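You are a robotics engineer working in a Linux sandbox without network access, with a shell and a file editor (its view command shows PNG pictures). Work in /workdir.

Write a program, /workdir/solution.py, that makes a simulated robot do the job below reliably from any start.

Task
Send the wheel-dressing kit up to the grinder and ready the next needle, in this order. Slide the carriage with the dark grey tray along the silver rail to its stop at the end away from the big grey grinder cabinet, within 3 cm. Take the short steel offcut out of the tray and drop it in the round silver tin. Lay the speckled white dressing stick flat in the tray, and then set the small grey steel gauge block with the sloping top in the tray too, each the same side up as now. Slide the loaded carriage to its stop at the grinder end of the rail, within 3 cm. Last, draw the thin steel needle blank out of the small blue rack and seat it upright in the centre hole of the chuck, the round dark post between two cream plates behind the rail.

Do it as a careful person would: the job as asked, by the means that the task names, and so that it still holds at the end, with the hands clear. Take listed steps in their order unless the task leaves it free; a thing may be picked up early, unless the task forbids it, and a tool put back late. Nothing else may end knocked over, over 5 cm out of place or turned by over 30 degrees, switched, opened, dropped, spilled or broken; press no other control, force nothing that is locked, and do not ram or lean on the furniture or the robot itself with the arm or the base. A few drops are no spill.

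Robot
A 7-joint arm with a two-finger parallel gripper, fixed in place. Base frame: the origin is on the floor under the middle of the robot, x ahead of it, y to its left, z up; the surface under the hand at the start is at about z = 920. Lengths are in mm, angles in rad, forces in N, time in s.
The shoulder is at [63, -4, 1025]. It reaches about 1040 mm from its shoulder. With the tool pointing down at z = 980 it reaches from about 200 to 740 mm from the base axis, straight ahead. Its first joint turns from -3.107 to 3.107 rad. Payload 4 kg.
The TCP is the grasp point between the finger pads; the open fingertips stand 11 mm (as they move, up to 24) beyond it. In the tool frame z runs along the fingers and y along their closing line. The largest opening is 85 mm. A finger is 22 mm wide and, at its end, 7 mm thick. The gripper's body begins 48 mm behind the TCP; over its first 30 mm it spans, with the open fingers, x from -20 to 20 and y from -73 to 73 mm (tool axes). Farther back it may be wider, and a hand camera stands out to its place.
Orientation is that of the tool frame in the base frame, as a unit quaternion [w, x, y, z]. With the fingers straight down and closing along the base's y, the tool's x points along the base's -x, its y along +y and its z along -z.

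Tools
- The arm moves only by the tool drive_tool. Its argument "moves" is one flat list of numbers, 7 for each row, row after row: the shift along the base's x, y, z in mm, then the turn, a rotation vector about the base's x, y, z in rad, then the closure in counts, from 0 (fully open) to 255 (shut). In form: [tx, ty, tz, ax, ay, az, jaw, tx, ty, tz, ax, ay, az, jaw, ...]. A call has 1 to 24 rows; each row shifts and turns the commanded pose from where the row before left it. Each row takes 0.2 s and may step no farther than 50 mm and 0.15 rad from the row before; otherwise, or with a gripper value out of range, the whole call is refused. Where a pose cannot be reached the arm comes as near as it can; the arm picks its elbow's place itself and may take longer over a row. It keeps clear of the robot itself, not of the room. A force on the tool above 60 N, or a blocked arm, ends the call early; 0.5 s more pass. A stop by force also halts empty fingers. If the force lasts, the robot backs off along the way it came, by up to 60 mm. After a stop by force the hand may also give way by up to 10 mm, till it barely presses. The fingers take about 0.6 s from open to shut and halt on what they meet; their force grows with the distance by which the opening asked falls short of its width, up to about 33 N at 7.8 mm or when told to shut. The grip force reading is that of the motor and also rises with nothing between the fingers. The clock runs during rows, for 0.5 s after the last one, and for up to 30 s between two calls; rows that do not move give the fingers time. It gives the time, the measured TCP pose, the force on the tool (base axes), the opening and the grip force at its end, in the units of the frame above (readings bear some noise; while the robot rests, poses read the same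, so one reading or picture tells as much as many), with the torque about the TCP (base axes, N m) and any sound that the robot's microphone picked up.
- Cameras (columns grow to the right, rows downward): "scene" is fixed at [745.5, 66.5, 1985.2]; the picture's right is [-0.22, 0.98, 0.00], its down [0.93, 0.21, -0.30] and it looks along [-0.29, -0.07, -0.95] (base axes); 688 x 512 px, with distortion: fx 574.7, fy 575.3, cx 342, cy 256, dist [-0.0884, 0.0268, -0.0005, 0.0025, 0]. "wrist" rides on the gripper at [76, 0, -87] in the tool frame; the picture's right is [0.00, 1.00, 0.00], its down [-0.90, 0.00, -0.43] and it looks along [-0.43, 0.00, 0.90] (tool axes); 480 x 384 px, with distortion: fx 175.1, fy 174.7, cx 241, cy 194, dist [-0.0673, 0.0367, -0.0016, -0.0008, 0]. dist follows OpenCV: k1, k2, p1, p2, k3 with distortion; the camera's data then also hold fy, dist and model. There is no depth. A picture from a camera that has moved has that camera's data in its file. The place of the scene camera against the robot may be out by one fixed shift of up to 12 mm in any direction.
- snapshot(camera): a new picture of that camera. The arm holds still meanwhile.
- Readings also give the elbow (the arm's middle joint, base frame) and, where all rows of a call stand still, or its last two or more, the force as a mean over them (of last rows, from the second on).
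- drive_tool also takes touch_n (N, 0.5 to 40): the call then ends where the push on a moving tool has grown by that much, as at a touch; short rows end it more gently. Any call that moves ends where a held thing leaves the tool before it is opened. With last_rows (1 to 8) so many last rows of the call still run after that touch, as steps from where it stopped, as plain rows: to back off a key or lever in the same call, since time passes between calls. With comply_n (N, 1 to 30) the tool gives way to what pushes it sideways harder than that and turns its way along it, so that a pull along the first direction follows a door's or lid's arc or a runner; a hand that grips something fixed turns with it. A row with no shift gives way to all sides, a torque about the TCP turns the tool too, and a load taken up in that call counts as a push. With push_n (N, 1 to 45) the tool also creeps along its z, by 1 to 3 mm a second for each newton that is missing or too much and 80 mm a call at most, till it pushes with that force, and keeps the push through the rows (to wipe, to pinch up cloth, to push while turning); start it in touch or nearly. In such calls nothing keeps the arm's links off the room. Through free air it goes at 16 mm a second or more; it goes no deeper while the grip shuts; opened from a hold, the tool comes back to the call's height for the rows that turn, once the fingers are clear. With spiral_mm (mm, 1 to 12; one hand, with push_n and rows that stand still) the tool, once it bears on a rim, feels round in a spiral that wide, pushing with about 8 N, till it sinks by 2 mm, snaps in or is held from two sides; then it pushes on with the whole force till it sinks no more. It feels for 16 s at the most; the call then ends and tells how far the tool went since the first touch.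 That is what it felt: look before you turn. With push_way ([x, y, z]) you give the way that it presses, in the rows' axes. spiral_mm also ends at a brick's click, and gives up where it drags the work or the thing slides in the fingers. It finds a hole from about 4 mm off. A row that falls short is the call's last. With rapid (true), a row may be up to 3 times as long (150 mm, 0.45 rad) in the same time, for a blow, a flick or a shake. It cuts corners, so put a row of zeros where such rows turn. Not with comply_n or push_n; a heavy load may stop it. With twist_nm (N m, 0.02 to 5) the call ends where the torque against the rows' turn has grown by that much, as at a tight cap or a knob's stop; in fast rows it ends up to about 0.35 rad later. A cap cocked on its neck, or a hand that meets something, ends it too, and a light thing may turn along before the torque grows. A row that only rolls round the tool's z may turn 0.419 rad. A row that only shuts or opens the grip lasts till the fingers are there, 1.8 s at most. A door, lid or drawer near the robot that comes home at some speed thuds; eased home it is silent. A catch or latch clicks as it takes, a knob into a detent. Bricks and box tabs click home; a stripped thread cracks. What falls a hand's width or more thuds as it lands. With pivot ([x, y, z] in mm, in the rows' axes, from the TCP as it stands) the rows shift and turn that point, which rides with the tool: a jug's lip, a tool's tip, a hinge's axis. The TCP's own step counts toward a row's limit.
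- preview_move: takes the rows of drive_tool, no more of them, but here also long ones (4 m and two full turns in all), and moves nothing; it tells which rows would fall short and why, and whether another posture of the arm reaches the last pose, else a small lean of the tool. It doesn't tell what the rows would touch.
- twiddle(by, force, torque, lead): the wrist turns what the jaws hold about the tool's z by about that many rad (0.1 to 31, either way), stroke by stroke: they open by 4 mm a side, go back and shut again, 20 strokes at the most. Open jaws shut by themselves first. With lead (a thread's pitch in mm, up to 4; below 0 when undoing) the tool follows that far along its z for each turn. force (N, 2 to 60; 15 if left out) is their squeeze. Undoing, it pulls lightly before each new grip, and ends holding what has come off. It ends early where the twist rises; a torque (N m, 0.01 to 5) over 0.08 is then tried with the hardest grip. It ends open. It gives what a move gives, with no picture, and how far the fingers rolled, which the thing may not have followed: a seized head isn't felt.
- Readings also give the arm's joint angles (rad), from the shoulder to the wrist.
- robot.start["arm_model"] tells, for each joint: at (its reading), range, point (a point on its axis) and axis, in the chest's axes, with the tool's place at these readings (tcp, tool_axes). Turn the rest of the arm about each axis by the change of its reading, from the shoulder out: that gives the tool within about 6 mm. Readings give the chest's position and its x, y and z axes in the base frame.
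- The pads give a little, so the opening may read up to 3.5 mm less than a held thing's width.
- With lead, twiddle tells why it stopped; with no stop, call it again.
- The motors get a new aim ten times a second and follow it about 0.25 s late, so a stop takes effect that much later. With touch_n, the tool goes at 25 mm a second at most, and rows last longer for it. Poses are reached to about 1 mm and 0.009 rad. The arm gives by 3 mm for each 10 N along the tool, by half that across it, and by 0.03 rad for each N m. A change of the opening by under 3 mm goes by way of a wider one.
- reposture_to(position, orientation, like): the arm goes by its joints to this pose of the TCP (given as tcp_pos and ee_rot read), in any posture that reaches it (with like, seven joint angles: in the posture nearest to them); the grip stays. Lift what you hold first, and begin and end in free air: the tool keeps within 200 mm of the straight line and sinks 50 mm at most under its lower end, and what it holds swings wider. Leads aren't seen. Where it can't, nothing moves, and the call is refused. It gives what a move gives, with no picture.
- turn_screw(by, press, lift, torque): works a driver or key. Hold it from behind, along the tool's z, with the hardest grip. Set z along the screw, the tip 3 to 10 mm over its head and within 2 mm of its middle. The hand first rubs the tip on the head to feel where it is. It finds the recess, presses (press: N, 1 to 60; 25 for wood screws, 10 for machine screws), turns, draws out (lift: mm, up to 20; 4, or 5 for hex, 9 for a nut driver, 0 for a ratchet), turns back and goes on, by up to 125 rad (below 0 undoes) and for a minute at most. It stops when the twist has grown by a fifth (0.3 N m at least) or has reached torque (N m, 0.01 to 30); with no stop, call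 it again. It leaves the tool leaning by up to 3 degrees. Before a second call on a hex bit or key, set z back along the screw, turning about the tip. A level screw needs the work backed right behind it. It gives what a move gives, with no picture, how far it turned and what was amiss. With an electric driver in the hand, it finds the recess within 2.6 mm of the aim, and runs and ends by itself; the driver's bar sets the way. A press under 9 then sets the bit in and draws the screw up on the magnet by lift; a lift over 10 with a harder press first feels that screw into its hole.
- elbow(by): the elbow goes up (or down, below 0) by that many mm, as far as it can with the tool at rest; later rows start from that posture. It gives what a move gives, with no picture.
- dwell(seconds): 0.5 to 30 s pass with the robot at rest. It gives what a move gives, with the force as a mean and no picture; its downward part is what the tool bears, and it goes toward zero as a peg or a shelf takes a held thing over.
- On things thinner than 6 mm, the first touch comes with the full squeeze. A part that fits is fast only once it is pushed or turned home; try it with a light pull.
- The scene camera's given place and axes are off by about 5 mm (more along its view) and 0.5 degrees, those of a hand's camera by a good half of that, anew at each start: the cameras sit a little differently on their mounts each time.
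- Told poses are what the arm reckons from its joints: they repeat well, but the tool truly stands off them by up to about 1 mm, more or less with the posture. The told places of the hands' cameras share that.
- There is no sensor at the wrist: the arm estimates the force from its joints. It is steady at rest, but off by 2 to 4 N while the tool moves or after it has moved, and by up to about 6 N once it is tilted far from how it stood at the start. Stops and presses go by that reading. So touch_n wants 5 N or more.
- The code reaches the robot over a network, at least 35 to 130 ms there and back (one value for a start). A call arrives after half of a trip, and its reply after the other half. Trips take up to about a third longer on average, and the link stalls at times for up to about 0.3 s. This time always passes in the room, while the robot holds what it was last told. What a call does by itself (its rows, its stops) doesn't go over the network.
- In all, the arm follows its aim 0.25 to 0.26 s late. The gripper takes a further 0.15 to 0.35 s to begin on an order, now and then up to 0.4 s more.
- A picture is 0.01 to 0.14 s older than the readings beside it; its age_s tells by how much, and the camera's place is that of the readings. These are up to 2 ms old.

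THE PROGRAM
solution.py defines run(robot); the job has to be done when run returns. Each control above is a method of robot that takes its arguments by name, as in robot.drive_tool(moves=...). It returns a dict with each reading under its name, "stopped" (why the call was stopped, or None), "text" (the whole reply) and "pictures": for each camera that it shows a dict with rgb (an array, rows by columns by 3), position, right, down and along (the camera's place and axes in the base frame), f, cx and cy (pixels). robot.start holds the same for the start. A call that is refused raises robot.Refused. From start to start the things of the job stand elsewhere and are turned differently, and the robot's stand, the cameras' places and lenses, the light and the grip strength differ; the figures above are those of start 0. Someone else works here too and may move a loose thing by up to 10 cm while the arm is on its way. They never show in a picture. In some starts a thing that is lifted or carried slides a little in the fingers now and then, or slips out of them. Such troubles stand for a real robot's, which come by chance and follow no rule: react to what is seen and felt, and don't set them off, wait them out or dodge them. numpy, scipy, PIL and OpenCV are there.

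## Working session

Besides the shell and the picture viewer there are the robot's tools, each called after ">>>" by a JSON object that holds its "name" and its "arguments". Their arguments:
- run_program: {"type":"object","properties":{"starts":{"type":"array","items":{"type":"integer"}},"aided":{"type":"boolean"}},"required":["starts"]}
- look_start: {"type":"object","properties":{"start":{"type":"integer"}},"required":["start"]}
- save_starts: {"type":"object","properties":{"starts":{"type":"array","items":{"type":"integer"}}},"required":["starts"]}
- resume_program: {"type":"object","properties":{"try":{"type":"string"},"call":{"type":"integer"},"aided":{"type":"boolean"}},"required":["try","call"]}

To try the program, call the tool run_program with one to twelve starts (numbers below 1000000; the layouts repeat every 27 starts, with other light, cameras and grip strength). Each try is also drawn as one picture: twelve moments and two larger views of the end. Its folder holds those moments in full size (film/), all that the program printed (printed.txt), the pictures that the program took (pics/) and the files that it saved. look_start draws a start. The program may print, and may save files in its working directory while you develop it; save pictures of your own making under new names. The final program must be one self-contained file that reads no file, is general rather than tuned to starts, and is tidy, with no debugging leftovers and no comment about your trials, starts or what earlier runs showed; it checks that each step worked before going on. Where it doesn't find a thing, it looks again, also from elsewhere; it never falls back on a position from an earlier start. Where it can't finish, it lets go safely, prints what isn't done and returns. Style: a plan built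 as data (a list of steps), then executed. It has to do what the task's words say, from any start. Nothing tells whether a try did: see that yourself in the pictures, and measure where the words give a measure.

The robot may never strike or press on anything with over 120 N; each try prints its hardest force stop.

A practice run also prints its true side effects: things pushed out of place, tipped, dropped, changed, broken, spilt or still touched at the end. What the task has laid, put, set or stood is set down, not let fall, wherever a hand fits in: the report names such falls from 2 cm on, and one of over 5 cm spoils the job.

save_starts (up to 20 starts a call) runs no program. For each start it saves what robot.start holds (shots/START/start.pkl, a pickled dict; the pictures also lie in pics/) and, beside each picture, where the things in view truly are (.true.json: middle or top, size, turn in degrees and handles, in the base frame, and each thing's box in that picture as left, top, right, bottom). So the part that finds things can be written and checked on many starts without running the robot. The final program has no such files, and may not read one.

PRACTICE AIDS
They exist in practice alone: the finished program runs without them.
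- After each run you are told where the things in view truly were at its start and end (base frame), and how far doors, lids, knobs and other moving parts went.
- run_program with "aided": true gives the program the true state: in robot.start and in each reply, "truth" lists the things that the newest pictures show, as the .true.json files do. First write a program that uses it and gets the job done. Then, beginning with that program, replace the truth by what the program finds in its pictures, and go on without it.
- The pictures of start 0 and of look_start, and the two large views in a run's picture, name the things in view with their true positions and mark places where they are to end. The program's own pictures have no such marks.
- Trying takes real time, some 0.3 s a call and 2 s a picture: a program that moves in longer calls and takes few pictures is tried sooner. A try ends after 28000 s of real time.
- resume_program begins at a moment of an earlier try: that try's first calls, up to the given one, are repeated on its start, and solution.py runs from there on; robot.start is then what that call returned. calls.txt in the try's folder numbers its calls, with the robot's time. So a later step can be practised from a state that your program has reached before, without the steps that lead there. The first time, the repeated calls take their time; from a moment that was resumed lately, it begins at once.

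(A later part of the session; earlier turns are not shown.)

```bash
cd /workdir && sed -n 1,620p solution.py
```

```text
"""Send the wheel-dressing kit up to the grinder and seat the next needle.

The job is the list PLAN at the end of this file: each step has an action and a check.
Lengths are in mm, angles in rad, forces in N.
"""
from collections import namedtuple
from copy import deepcopy
from functools import lru_cache
from itertools import chain, product

import cv2
import numpy as np
from scipy import ndimage
from scipy.optimize import least_squares
from scipy.spatial.transform import Rotation

# ---------------------------------------------------------------- dimensions

BENCH = 920.0

# The machine, in the rail's frame: x across the rail from its middle, away from the
# robot; y along the rail from the chuck, away from the grinder.
BENCH_EDGE = -313.0
CHAIN_X = -56.0
RAIL_TOP = BENCH + 42
RAIL_HALF = 30.0
RAIL_ENDS = (-660.0, 310.0)
AWAY, TO_GRINDER = 1, -1
STOPS = {AWAY: 83.0, TO_GRINDER: -517.0}
TRAY_X = -4.0
TRAY_FLOOR = BENCH + 64
TRAY_RIM = BENCH + 73
TRAY_INNER = np.array([52.0, 114.0])
TRAY_OUTER = np.array([56.0, 118.0])
CHUCK_X = 100.0
CHUCK_TOP = BENCH + 119
SCREW_RING = 18.0
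PLATE_Y = 55.0
PLATE_TOP = BENCH + 124

# Loose things. `face` is the mean height of the top face; `taper` is how much wider
# than in the middle a thing is at its front end, all on its left side.
Shape = namedtuple("Shape", "name length width height face taper", defaults=[0])
RACK = Shape("rack", 100, 40, 45, 45)
TIN = Shape("tin", 80, 80, 50, 50)
STICK = Shape("dressing stick", 150, 25, 25, 25)
CARDS = Shape("card pack", 85, 20, 70, 70)
BLOCK = Shape("gauge block", 60, 30, 24, 18)
BLOCK_ON_SIDE = tuple(Shape("gauge block", 60, 19, 30, 30, taper) for taper in (5, -5))
OFFCUT = Shape("offcut", 40, 5, 5, 4)
NEEDLE = Shape("needle", 120, 3, 3, 2)
NEEDLE_PART = NEEDLE._replace(length=56)
RACK_HOLES = (-36.0, -12.0, 12.0, 36.0)
RACK_DEPTH = 39.0

# The hand, in the tool's frame.
FINGER_HALF = 11.0
FINGER_THICK = 7.0
WIDE_OPEN = 85.0
KNUCKLE_HOLES = {WIDE_OPEN: [[19.5, 29.58, -57.19], [19.5, 23.97, -63.78]],
                 43.0: [[19.5, 20.1, -52.1], [19.5, 17.6, -60.3]]}
MOUNT_PLAY = np.array([1.7, 1.7, 3.3, 0.005, 0.005, 0.005])

TRAVEL_Z = BENCH + 185
UP = np.array([0.0, 0.0, 1.0])


class Setback(Exception):
    """A step went wrong; it may be tried again."""


# ---------------------------------------------------------------- geometry

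def unit(vector):
    return vector / np.linalg.norm(vector, axis=-1, keepdims=True)


def turn(rotvec):
    return Rotation.from_rotvec(rotvec).as_matrix()


def rotvec(rot):
    return Rotation.from_matrix(rot).as_rotvec()


def heading(yaw):
    return np.array([np.cos(yaw), np.sin(yaw), 0.0])


def wrap(angle, period=2 * np.pi):
    return (angle + period / 2) % period - period / 2


def lattice(*axes):
    return np.stack(np.meshgrid(*axes, indexing="ij"), -1).reshape(-1, len(axes)).astype(float)


def spread(low, high, step):
    return np.linspace(low, high, int(np.ceil(abs(high - low) / step)) + 1)


def at_level(point, z):
    return np.array([point[0], point[1], z], float)


def extend_to(start, points, z):
    """Where the lines from `start` through the points meet the level z."""
    way = np.asarray(points, float) - start
    return start + way * (z - start[2]) / way[..., 2:]


def tool_rot(yaw, pitch=0.0, cant=0.0):
    """Fingers down, the camera towards `yaw`; `pitch` leans the hand to the camera's side."""
    return turn(UP * yaw) @ turn([cant, 0, 0]) @ turn([0, pitch, 0]) @ np.diag([1.0, -1.0, -1.0])


class Frame:
    """A level frame: an origin, and a turn about the vertical."""

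    def __init__(self, origin, yaw):
        self.origin = np.array(origin, float)
        self.yaw = float(yaw)
        self.axes = turn(UP * yaw)

    def to_base(self, local):
        return self.origin + np.asarray(local, float) @ self.axes.T

    def to_local(self, points):
        return (np.asarray(points, float) - self.origin) @ self.axes


class Thing(Frame):
    """A loose thing: the origin is the middle of its foot, x runs along its length."""

    def __init__(self, shape, origin, yaw, score=1.0):
        super().__init__(origin, yaw)
        self.shape = shape
        self.score = score

    def points(self, step=6.0, grow=0.0):
        x, y = self.shape.length / 2 + grow, self.shape.width / 2 + grow
        return self.to_base(lattice(spread(-x, x, step), spread(-y, y, step), [0, self.shape.height]))

    def agrees(self, other):
        """Whether another sighting shows the thing at the same place."""
        along, across, _ = abs(self.to_local(other.origin))
        return along < 9 and across < 6 and abs(wrap(other.yaw - self.yaw, np.pi)) < 0.12

    def column(self):
        shape, top = self.shape, self.origin[2] + self.shape.height
        x, y = shape.length / 2, shape.width / 2
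        if shape is TIN:
            return Column(self, (0, 0), (0, 0), top, x)
        return Column(self, (-x, x), (-y, y), top, 9 if shape is CARDS else 0)


# An obstacle: a rectangle in a frame, grown by `margin`, solid up to `top`.
Column = namedtuple("Column", "frame xs ys top margin", defaults=[0])
# A level place to search: a rectangle in the rail's frame.
Zone = namedtuple("Zone", "xs ys floor")
# A needle anywhere in space.
Rod = namedtuple("Rod", "middle way score")


def column_corners(column, low, high, grow):
    grown = np.array([-1, 1]) * (column.margin + grow)
    return column.frame.to_base(lattice(np.sort(column.xs) + grown, np.sort(column.ys) + grown,
                                        np.array([low, high]) - column.frame.origin[2]))


def distance_beside(column, points):
    limits = np.array([column.xs, column.ys], float)
    out = abs(column.frame.to_local(points)[:, :2] - limits.mean(1)) - np.ptp(limits, axis=1) / 2
    return np.linalg.norm(np.maximum(out, 0), axis=1) + np.minimum(out.max(1), 0) - column.margin


def clearance(points, columns, least=60.0):
    """The distance between the points and the obstacles, up to `least`; below 0 inside one."""
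    for column in columns:
        near = points[points[:, 2] < column.top + max(least, 0)]
        beside, above = distance_beside(column, near), near[:, 2] - column.top
        gaps = np.where((beside > 0) & (above > 0), np.hypot(beside, above), np.maximum(beside, above))
        least = gaps.min(initial=least)
    return least


def lift_needed(points, columns, margin):
    """How far the points must rise to keep `margin` from the bench and the obstacles."""
    lift = BENCH - points[:, 2].min()
    for column in columns:
        lift = (column.top - points[distance_beside(column, points) < 0.8 * margin, 2]).max(initial=lift)
    return lift + margin


def nearby(point, columns, reach=300.0):
    return [column for column in columns if clearance(point[None], [column], reach) < reach]


def finger_reach(width):
    """How far the fingertips stand beyond the TCP at this opening."""
    return float(np.interp(width, [0, 18, 30, 42, 55, 65, 85], [23.7, 24, 23.3, 22, 20, 17.8, 11]))


def hand_boxes(width):
    """The hand as boxes (x, y and z ranges) in the tool's frame; the first ones are in its camera's view."""
    tip, pad = finger_reach(width), width / 2
    finger = [((-11, 11), (pad, pad + FINGER_THICK), (tip - 40, tip)),
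              ((-9, 9), (pad, pad + 14), (tip - 40, tip - 22)),
              ((-14, 14), (pad, pad + 31), (tip - 62, tip - 42)),
              ((-20, 20), (pad / 2, pad + 14), (-75, tip - 42)),
              ((-14, 14), (pad / 2, pad / 2 + 50), (-75, tip - 62)),
              ((-14, 14), (30, 64 + pad / 5), (-95, tip - 80))]
    mirrored = [(xs, (-ys[1], -ys[0]), zs) for xs, ys, zs in finger]
    palm = [((-17, 17), (-22, 22), (-62, -48)), ((-30, 30), (-40, 40), (-95, -60))]
    behind = [((-46, 46), (-46, 46), (-330, -95)),
              ((40, 92), (-20, 20), (-115, -78)),
              ((40, 85), (-47, 47), (-190, -140))]
    return finger + mirrored + palm, behind


@lru_cache(maxsize=None)
def hand_points(width):
    near, behind = hand_boxes(width)
    return np.vstack([lattice(*[spread(*span, step) for span in box])
                      for boxes, step in ((near, 9), (behind, 16)) for box in boxes])


# ---------------------------------------------------------------- cameras

class View:
    """One picture with its camera; `mount` corrects the told camera pose."""

    def __init__(self, pic, mount=None):
        self.rgb = np.asarray(pic["rgb"], np.float32)
        self.grey = self.rgb.mean(2)
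        self.pos = np.array(pic["position"], float)
        self.axes = np.stack([pic["right"], pic["down"], pic["along"]], 1).astype(float)
        self.focal = np.array([pic["f"], pic.get("fy", pic["f"])], float)
        self.centre = np.array([pic["cx"], pic["cy"]], float)
        self.dist = np.array(pic.get("dist", np.zeros(5)), float)
        self.open = np.ones(self.grey.shape, np.float32)
        if mount is not None:
            self.pos = self.pos + self.axes @ mount[:3]
            self.axes = self.axes @ turn(mount[3:])

    def lens(self, local):
        """Pixels of points given in the camera's axes."""
        depth = np.maximum(local[..., 2], 1e-3)
        x, y = np.clip(local[..., 0] / depth, -9, 9), np.clip(local[..., 1] / depth, -9, 9)
        k1, k2, p1, p2, k3 = self.dist
        r = np.minimum(x * x + y * y, 4.0)
        gain = 1 + r * (k1 + r * (k2 + r * k3))
        u = x * gain + 2 * p1 * x * y + p2 * (r + 2 * x * x)
        v = y * gain + p1 * (r + 2 * y * y) + 2 * p2 * x * y
        return np.stack([u, v], -1) * self.focal + self.centre

    def project(self, points):
        return self.lens((np.asarray(points, float) - self.pos) @ self.axes)

    def ray(self, pixel):
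        local = np.append((np.asarray(pixel) - self.centre) / self.focal, 1.0)
        for _ in range(10):
            local[:2] += (pixel - self.lens(local)) / self.focal
        return unit(self.axes @ local)

    def at_height(self, points, z):
        """Where the lines of sight through the points meet the level z."""
        return extend_to(self.pos, points, z)

    def sample(self, image, points):
        """The image's values at points in space."""
        return pick_pixels(image, self.project(points))

    def hide(self, points):
        """Mask out the convex body with these points."""
        hull = cv2.convexHull(np.round(self.project(points)).astype(np.int32))
        cv2.fillConvexPoly(self.open, hull, 0)
        cv2.polylines(self.open, [hull], True, 0, 3)

    def sees(self, points):
        uv = self.project(points)
        inside = ((uv > 1) & (uv < np.array(self.grey.shape[::-1]) - 2)).all(-1)
        return inside & (pick_pixels(self.open, uv) > 0.99)

    def tone(self, blur):
        """Log brightness: its differences do not depend on the exposure."""
        return np.log(cv2.GaussianBlur(self.grey, (0, 0), blur) + 8)


def pick_pixels(image, uv):
    flat = uv.reshape(-1, 2)
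    values = ndimage.map_coordinates(image, [flat[:, 1], flat[:, 0]], order=1, mode="nearest")
    return values.reshape(uv.shape[:-1])


def dark_spots(grey, radius, blur):
    """How much darker each pixel is than the whole ring around it, 0 to 1."""
    ring = np.zeros((2 * radius + 1,) * 2, np.uint8)
    cv2.circle(ring, (radius, radius), radius, 1, 1)
    smooth = cv2.GaussianBlur(grey, (0, 0), blur)
    return np.clip(1 - (smooth + 2) / (cv2.erode(smooth, ring) + 2), 0, 1)


def spot_centre(grey, uv, radius):
    """The middle of the dark spot at `uv`, to a fraction of a pixel."""
    rows, cols = np.mgrid[-radius:radius + 1, -radius:radius + 1]
    reach = np.hypot(rows, cols)
    uv = np.array(uv, float)
    for _ in range(4):
        patch = cv2.getRectSubPix(grey, reach.shape, tuple(uv))
        around = np.median(patch[abs(reach - radius) < 0.6])
        depth = max(around - patch[reach < radius / 2].min(), 1.0)
        weight = np.clip((around - patch) / depth - 0.3, 0, 0.4) * (reach < radius) + 1e-9
        uv += np.array([(weight * cols).sum(), (weight * rows).sum()]) / weight.sum()
    return uv


def calibrate_mount(view, tcp, rot, opening):
    """The hand camera's mounting error, from the pairs of holes in the gripper's knuckles, or None."""
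    pairs = np.array(KNUCKLE_HOLES[opening])[:, None] * [[1, -1, 1], [1, 1, 1]]
    holes = (tcp + pairs @ rot.T - view.pos) @ view.axes
    shifts = lattice(*[spread(-5 * play, 5 * play, 0.5) for play in MOUNT_PLAY[:3]])
    uv = view.lens(holes - shifts[:, None, None])
    spots = cv2.dilate(dark_spots(view.grey, 10, 1.4), np.ones((3, 3)))
    shown = (uv[..., 1] < view.grey.shape[0] - 8).all(2)
    scores = (pick_pixels(spots, uv).min(2) - 0.25) * shown
    best = np.argmax(scores.sum(1) - 0.005 * ((shifts / MOUNT_PLAY[:3]) ** 2).sum(1))
    good = scores[best] > 0
    if not good[0]:
        return None
    smooth = cv2.GaussianBlur(view.grey, (0, 0), 1.0)
    seen = np.array([spot_centre(smooth, p, 10) for p in uv[best, good].reshape(-1, 2)])

    def misfit(mount):
        pixels = view.lens((holes[good] - mount[:3]) @ turn(mount[3:]))
        return np.r_[(pixels.ravel() - seen.ravel()) / 0.15, mount / MOUNT_PLAY]

    return least_squares(misfit, np.r_[shifts[best], 0, 0, 0], x_scale=MOUNT_PLAY).x


# ---------------------------------------------------------------- finding things in a picture

def rail_samples(view, frame, xs, ys, image):
    """The image on a grid at the rail's height; NaN where it is not seen."""
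    points = frame.to_base(lattice(xs, ys, [RAIL_TOP])).reshape(len(xs), len(ys), 3)
    return np.where(view.sees(points), view.sample(image, points), np.nan)


def find_rail(view):
    """A frame on the long bright band of the rail's width, or None."""
    tone, xs, ys = view.tone(1.0), np.arange(250.0, 1000, 3), np.arange(-900.0, 900, 15)
    best, most = None, 20
    for yaw in np.radians(np.arange(-40, 40.1, 1.0)):
        grid = rail_samples(view, Frame(np.zeros(3), yaw), xs, ys, tone)
        inside = np.min([np.roll(grid, k, 0) for k in (-9, 0, 9)], 0)
        outside = np.max([np.roll(grid, k, 0) for k in (-13, 15)], 0)
        votes = np.nansum(np.clip(inside - outside, 0, 1.2), 1)
        if votes.max() > most:
            best, most = Frame(heading(yaw) * xs[votes.argmax()], yaw), votes.max()
    return best


def refine_rail(views, rail):
    """Fit the frame to the rail's far edge, as the hand's camera sees it."""
    xs, ys = RAIL_HALF + np.arange(-35, 35, 0.25), spread(RAIL_ENDS[0] + 40, RAIL_ENDS[1] - 40, 6)
    edge = []
    for view in views:
        grid = rail_samples(view, rail, xs, ys, cv2.GaussianBlur(view.grey, (0, 0), 0.7))
        fall = np.nan_to_num(grid[:-12] - grid[12:])
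        good = (fall.max(0) > 35) & (abs(ys - rail.to_local(view.pos)[1]) < 200) & ~np.isnan(grid).any(0)
        edge += list(zip(xs[fall.argmax(0) + 6][good], ys[good]))
    if len(edge) < 30:
        return None
    x, y = np.array(edge).T
    offset, slope = least_squares(lambda line: line[0] + line[1] * y - x, [np.median(x), 0], loss="soft_l1").x
    if np.median(abs(offset + slope * y - x)) > 2:
        return None
    return Frame(rail.to_base([offset - RAIL_HALF, 0, 0]), rail.yaw - np.arctan(slope))


def find_chuck(view, rail):
    """The rail's frame, moved along to the middle of the two cream plates, or None."""
    tone, ys = view.tone(1.0), np.arange(-700, 700, 1.0)

    def shade(offsets, percent):
        local = lattice(CHUCK_X + np.linspace(-25, 25, 7), offsets, [PLATE_TOP])
        points = rail.to_base(local + ys[:, None, None] * [0, 1, 0])
        return np.percentile(np.where(view.sees(points), view.sample(tone, points), np.nan), percent, axis=1)

    scores = []
    for middle in (-PLATE_Y, PLATE_Y):
        beside = np.fmin(shade([middle - 12], 50), shade([middle + 12], 50))
        scores.append(shade([middle - 4, middle, middle + 4], 15) - beside)
    scores = np.nan_to_num(np.min(scores, 0))
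    if scores.max() < 0.6:
        return None
    return Frame(rail.to_base([0, ys[scores.argmax()], 0]), rail.yaw)


def find_tray(view, rail):
    """Where along the rail the tray's middle is, from the stretch of rail that it hides, or None."""
    ys = np.arange(RAIL_ENDS[0] + 5, RAIL_ENDS[1] - 5, 0.5)
    shade = np.percentile(rail_samples(view, rail, np.linspace(-24, 24, 13), ys, view.grey), 15, axis=0)
    eye = rail.to_local(view.pos)
    shade[abs(ys - eye[1]) > 1.3 * (eye[2] - RAIL_TOP)] = np.nan
    if np.isfinite(shade).sum() < 200:
        return None
    dim, bright = np.nanpercentile(shade, [10, 95])
    dark = np.nan_to_num(np.clip((0.6 * dim + 0.4 * bright - shade) / 20, -1, 1))
    total = np.cumsum(dark) * 0.5
    stretch = (eye[2] - RAIL_TOP) / (eye[2] - TRAY_RIM)
    low, high = ys - TRAY_OUTER[1], ys + TRAY_OUTER[1]
    low = np.minimum(low, eye[1] + (low - eye[1]) * stretch)
    high = np.maximum(high, eye[1] + (high - eye[1]) * stretch)

    def darkness(start, end):
        return np.interp(end, ys, total) - np.interp(start, ys, total)

    ends = np.array([darkness(low, low + 12) - darkness(low - 12, low),
                     darkness(high - 12, high) - darkness(high, high + 12)])
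    best = np.argmax(darkness(low, high) + ends.sum(0))
    if bright < 1.5 * dim or darkness(low, high)[best] < 50 or ends[:, best].max() < 14:
        return None
    return ys[best]


def find_bore(view, guess, reach):
    """The mouth of the chuck's centre hole, a dark spot amid three bright screws, or None."""
    radius = round(4.5 * view.focal[0] / np.linalg.norm(guess - view.pos)) + 1
    points = guess + lattice(spread(-reach, reach, 0.7), spread(-reach, reach, 0.7), [0])
    screws = np.array([heading(angle) * SCREW_RING for angle in np.arange(36) * np.pi / 18]).reshape(3, 12, 3)
    tone = view.tone(radius / 3)
    ring = view.sample(tone, points[:, None, None] + screws)
    shine = np.clip(ring - np.median(ring, (1, 2), keepdims=True), 0, 0.3).mean(1).max(1) / 0.3
    scores = view.sample(dark_spots(view.grey, radius, 0.8), points) * shine * view.sees(points)
    if scores.max() < 0.2:
        return None
    pixel = spot_centre(cv2.GaussianBlur(view.grey, (0, 0), 0.6), view.project(points[scores.argmax()]), radius)
    return view.at_height(view.pos + view.ray(pixel), guess[2])


def outline(shape):
    """The four sides of a shape, each a list of (outward direction, points on it)."""
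    if shape is TIN:
        angles = np.arange(32).reshape(4, 8) * np.pi / 16
        return [[(a, heading(a)[None] * shape.width / 2) for a in side] for side in angles]
    x, y = shape.length / 2, shape.width / 2
    corners = np.array([[x, -y, 0], [x, y + shape.taper, 0], [-x, y - shape.taper, 0], [-x, -y, 0]])
    sides, parts = np.roll(corners, -1, 0) - corners, [np.linspace(0.2, 0.8, 5), np.linspace(0.05, 0.95, 14)] * 2
    return [[(np.arctan2(-side[0], side[1]), corner + np.outer(part, side))]
            for corner, side, part in zip(corners, sides, parts)]


class EdgeMap:
    """A picture's edges, laid on level grids at the heights of a shape's top and foot."""

    def __init__(self, view, image, frame, zone, shape, step):
        self.step = step
        self.border = int(np.hypot(shape.length, shape.width) / 2 / step) + 2
        self.xs, self.ys = np.arange(*zone.xs, step), np.arange(*zone.ys, step)
        xs, ys = (axis[0] + step * np.arange(-self.border, len(axis) + self.border) for axis in (self.xs, self.ys))
        eye = frame.to_local(view.pos)
        self.to_eye = np.float32(np.meshgrid(eye[0] - xs, eye[1] - ys, indexing="ij"))
        slopes = np.gradient(image)
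        self.levels = []
        for z in (zone.floor + shape.face, zone.floor):
            points = frame.to_base(lattice(xs, ys, [z])).reshape(len(xs), len(ys), 3)
            uv = view.project(points)
            down, right = (pick_pixels(slope, uv) for slope in slopes)
            rise = right * np.array(np.gradient(uv[..., 0])) + down * np.array(np.gradient(uv[..., 1]))
            seen = view.sees(points)
            rise *= seen * np.hypot(down, right) / (np.hypot(*rise) + 1e-9)
            self.levels.append((np.float32(rise), np.float32(seen)))

    def falling(self, angle):
        """How clearly the picture darkens towards `angle`, 0 to 1, and where that can be seen."""
        c, s = float(np.cos(angle)), float(np.sin(angle))
        top, foot = (-(c * x + s * y) - abs(c * y - s * x) for (x, y), _ in self.levels)
        facing = c * self.to_eye[0] + s * self.to_eye[1] > 0
        fall = np.maximum(np.maximum(top, foot * facing), 0)
        return fall / (fall + 0.06), self.levels[0][1]

    def shifted(self, grid, offset):
        i, j = self.border + np.round(offset[:2] / self.step).astype(int)
        return grid[i:i + len(self.xs), j:j + len(self.ys)]

    def match(self, shape, yaw, blind):
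        """How well the outline fits at each place, 0 to 1; `blind` sides may be out of sight."""
        weakness, hidden, axes = 0, 0, turn(UP * yaw)
        for side in outline(shape):
            clear, seen, count = 0, 0, 0
            for angle, points in side:
                fall, visible = self.falling(angle + yaw)
                for offset in points @ axes.T:
                    clear = clear + self.shifted(fall, offset)
                    seen = seen + self.shifted(visible, offset)
                    count += 1
            shown = seen > 0.3 * count
            weakness = weakness + shown * (seen + 0.5) / (clear + 0.02 * count)
            hidden = hidden + ~shown
        return (hidden <= blind) * (4 - hidden) / np.maximum(weakness, 1)


def best_fit(view, image, rail, zone, shape, step, yaws, blind):
    edges = EdgeMap(view, image, rail, zone, shape, step)
    best = None
    for yaw in [0.0] if shape is TIN else yaws:
        scores = edges.match(shape, yaw, blind)
        i, j = np.unravel_index(scores.argmax(), scores.shape)
        if best is None or scores[i, j] > best.score:
            best = Thing(shape, rail.to_base([edges.xs[i], edges.ys[j], zone.floor]), rail.yaw + yaw, scores[i, j])
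    return best


def best_rod(view, image, rail, zone, shape, columns, step, yaws):
    """The best line of a rod's length that is darker or brighter than both its sides."""
    may_be_dark = shape is not OFFCUT or zone.floor > BENCH + 1
    middle = rail.to_base([np.mean(zone.xs), np.mean(zone.ys), zone.floor + shape.width / 2])
    half = np.array([np.ptp(zone.xs), np.ptp(zone.ys)]) / 2
    xs, ys = (np.arange(-size, size, step) for size in half + shape.length / 2 + 15)
    points = middle + lattice(xs, ys, [0]).reshape(len(xs), len(ys), 3) @ rail.axes.T
    within = (abs(xs) < half[0])[:, None] & (abs(ys) < half[1])
    free = np.uint8(view.sees(points) & (rail.to_local(points)[..., 0] > BENCH_EDGE + 6))
    for column in columns:
        corners = column_corners(column, middle[2], min(column.top, view.pos[2] - 30), 0 if shape is OFFCUT else 4)
        shadow = ((view.at_height(corners, middle[2]) - middle) @ rail.axes[:, :2] - [xs[0], ys[0]]) / step
        cv2.fillConvexPoly(free, cv2.convexHull(np.int32(shadow[:, ::-1].round())), 0)
    flat = np.float32(np.dstack([view.sample(image, points), free, within]))

    def moved(grid, along=0.0, across=0.0):
        return np.roll(grid, (round(along / step), round(across / step)), (0, 1))

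    def mean_along(grid, length):
        return cv2.blur(grid, (1, round(length / step) | 1))

    best = None
    for yaw in yaws:
        axes = turn(UP * yaw)[:2, :2]
        reach = abs(axes.T) @ half + [shape.length / 2 + 15, 10]
        first = (-axes @ reach - [xs[0], ys[0]]) / step
        shade, seen, wanted = cv2.split(cv2.warpAffine(
            flat, np.c_[axes[::-1, ::-1], first[::-1]], tuple(np.int32(2 * reach[::-1] / step).tolist()),
            flags=cv2.INTER_LINEAR | cv2.WARP_INVERSE_MAP))
        shade, flank = mean_along(shade, 5), shape.width / 2 + 2.5
        left, right = moved(shade, 0, flank), moved(shade, 0, -flank)
        lines = [moved(shade, 0, k * (shape.width / 2 - 1)) for k in (-1, 0, 1)]
        contrast = np.sqrt(sum(np.maximum((line - left) * (line - right), 0) * (may_be_dark | (line > left))
                               for line in lines) / 3)
        contrast = np.maximum(contrast - 0.025, 0) / (contrast + 0.06 + abs(left - right) / 2)
        quarters = mean_along(contrast * seen, shape.length / 4)
        quarters = [moved(quarters, k * shape.length / 8) for k in (-3, -1, 1, 3)]
        beyond = cv2.dilate(mean_along(np.where(seen > 0.5, contrast, 0.25), 8), np.ones((1, round(9 / step) | 1)))
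        beyond = np.maximum(*[moved(beyond, k * (shape.length / 2 + 7)) for k in (-1, 1)])
        scores = wanted * (np.minimum.reduce(quarters) / 2 + sum(quarters) / 8 - beyond * (shape is not NEEDLE_PART))
        peak = np.unravel_index(scores.argmax(), scores.shape)
        if best is None or scores[peak] > best.score:
            place = middle + rail.axes[:, :2] @ axes @ (np.array(peak) * step - reach)
            best = Thing(shape, at_level(place, zone.floor), rail.yaw + yaw, scores[peak])
    return best


def zone_around(rail, point, reach):
    x, y, z = rail.to_local(point)
    return Zone((x - reach, x + reach), (y - reach, y + reach), z)


def visible_part(view, rail, zone):
    """The part of the zone that the view shows from not too far aside, or None."""
    local = lattice(spread(*zone.xs, 10), spread(*zone.ys, 10), [zone.floor])
    way = rail.to_base(local) - view.pos
    local = local[view.sees(rail.to_base(local)) & (np.hypot(way[:, 0], way[:, 1]) < -1.3 * way[:, 2])]
    if len(local) == 0 or np.ptp(local[:, :2], axis=0).min() < 5:
        return None
    return Zone(*zip(local.min(0)[:2], local.max(0)[:2]), zone.floor)


def blueness(view):
    smooth = cv2.GaussianBlur(view.rgb, (0, 0), 0.8)
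    return np.clip(smooth[..., 2] - 1.35 * smooth[..., 0], 0, None) / 50


def looks_right(view, rail, thing):
    """The stick must be white, and speckled if in doubt; the block must not be a link of the dark cable chain."""
    x, y = thing.shape.length * 0.42, thing.shape.width * 0.28
    face = thing.to_base(lattice(spread(-x, x, 1), spread(-y, y, 1), [thing.shape.face]))
    shade = view.sample(view.grey, face[view.sees(face)])
    specks, dim, light = np.percentile(shade, [2, 25, 70]) if len(shade) else (0, 0, 0)
    if thing.shape is STICK:
        return light > 110 and dim > 0.72 * light and (specks < 0.92 * light or light > 245 or thing.score > 0.65)
    return thing.shape.name != BLOCK.name or dim > 65 or rail.to_local(thing.origin)[0] < CHAIN_X - 14


def find_thing(view, rail, zone, shape, least, blind=0):
    """The best fitting thing of this shape in the zone, or None."""
    zone = visible_part(view, rail, zone)
    if zone is None:
        return None
    image = blueness(view) if shape is RACK else view.tone(0.8)
    step = min(1.5, shape.width / 6)
    twist = 3.5 * step / shape.length
    yaws = np.arange(0, 2 * np.pi if shape.taper else np.pi, twist)
    rough = best_fit(view, image, rail, zone, shape, step, yaws, blind)
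    yaws = rough.yaw - rail.yaw + twist * np.linspace(-1, 1, 11)
    thing = best_fit(view, image, rail, zone_around(rail, rough.origin, 3), shape, 0.4, yaws, blind)
    return thing if thing.score > least and looks_right(view, rail, thing) else None


def crookedness(view, thing):
    """How much the brightness varies along the thing's ends: least where they run as the picture's edges do."""
    across = np.outer(np.linspace(-2.5, 2.5, 11), [1, 0, 0])[:, None]
    ends = [thing.to_base(points + across + UP * thing.shape.face) for (_, points), in outline(thing.shape)[::2]]
    return view.sample(cv2.GaussianBlur(view.grey, (0, 0), 0.8), ends).std(-1).sum()


def find_block(view, rail, zone, least):
    """The gauge block in the zone, on its foot or on a side, where its square ends tell its foot; or None."""
    upright, *tipped = (find_thing(view, rail, zone, shape, least) for shape in (BLOCK, *BLOCK_ON_SIDE))
    if not all(tipped) or (upright and upright.score > max(thing.score for thing in tipped) - 0.1):
        return upright
    return min(tipped, key=lambda thing: crookedness(view, thing))
```

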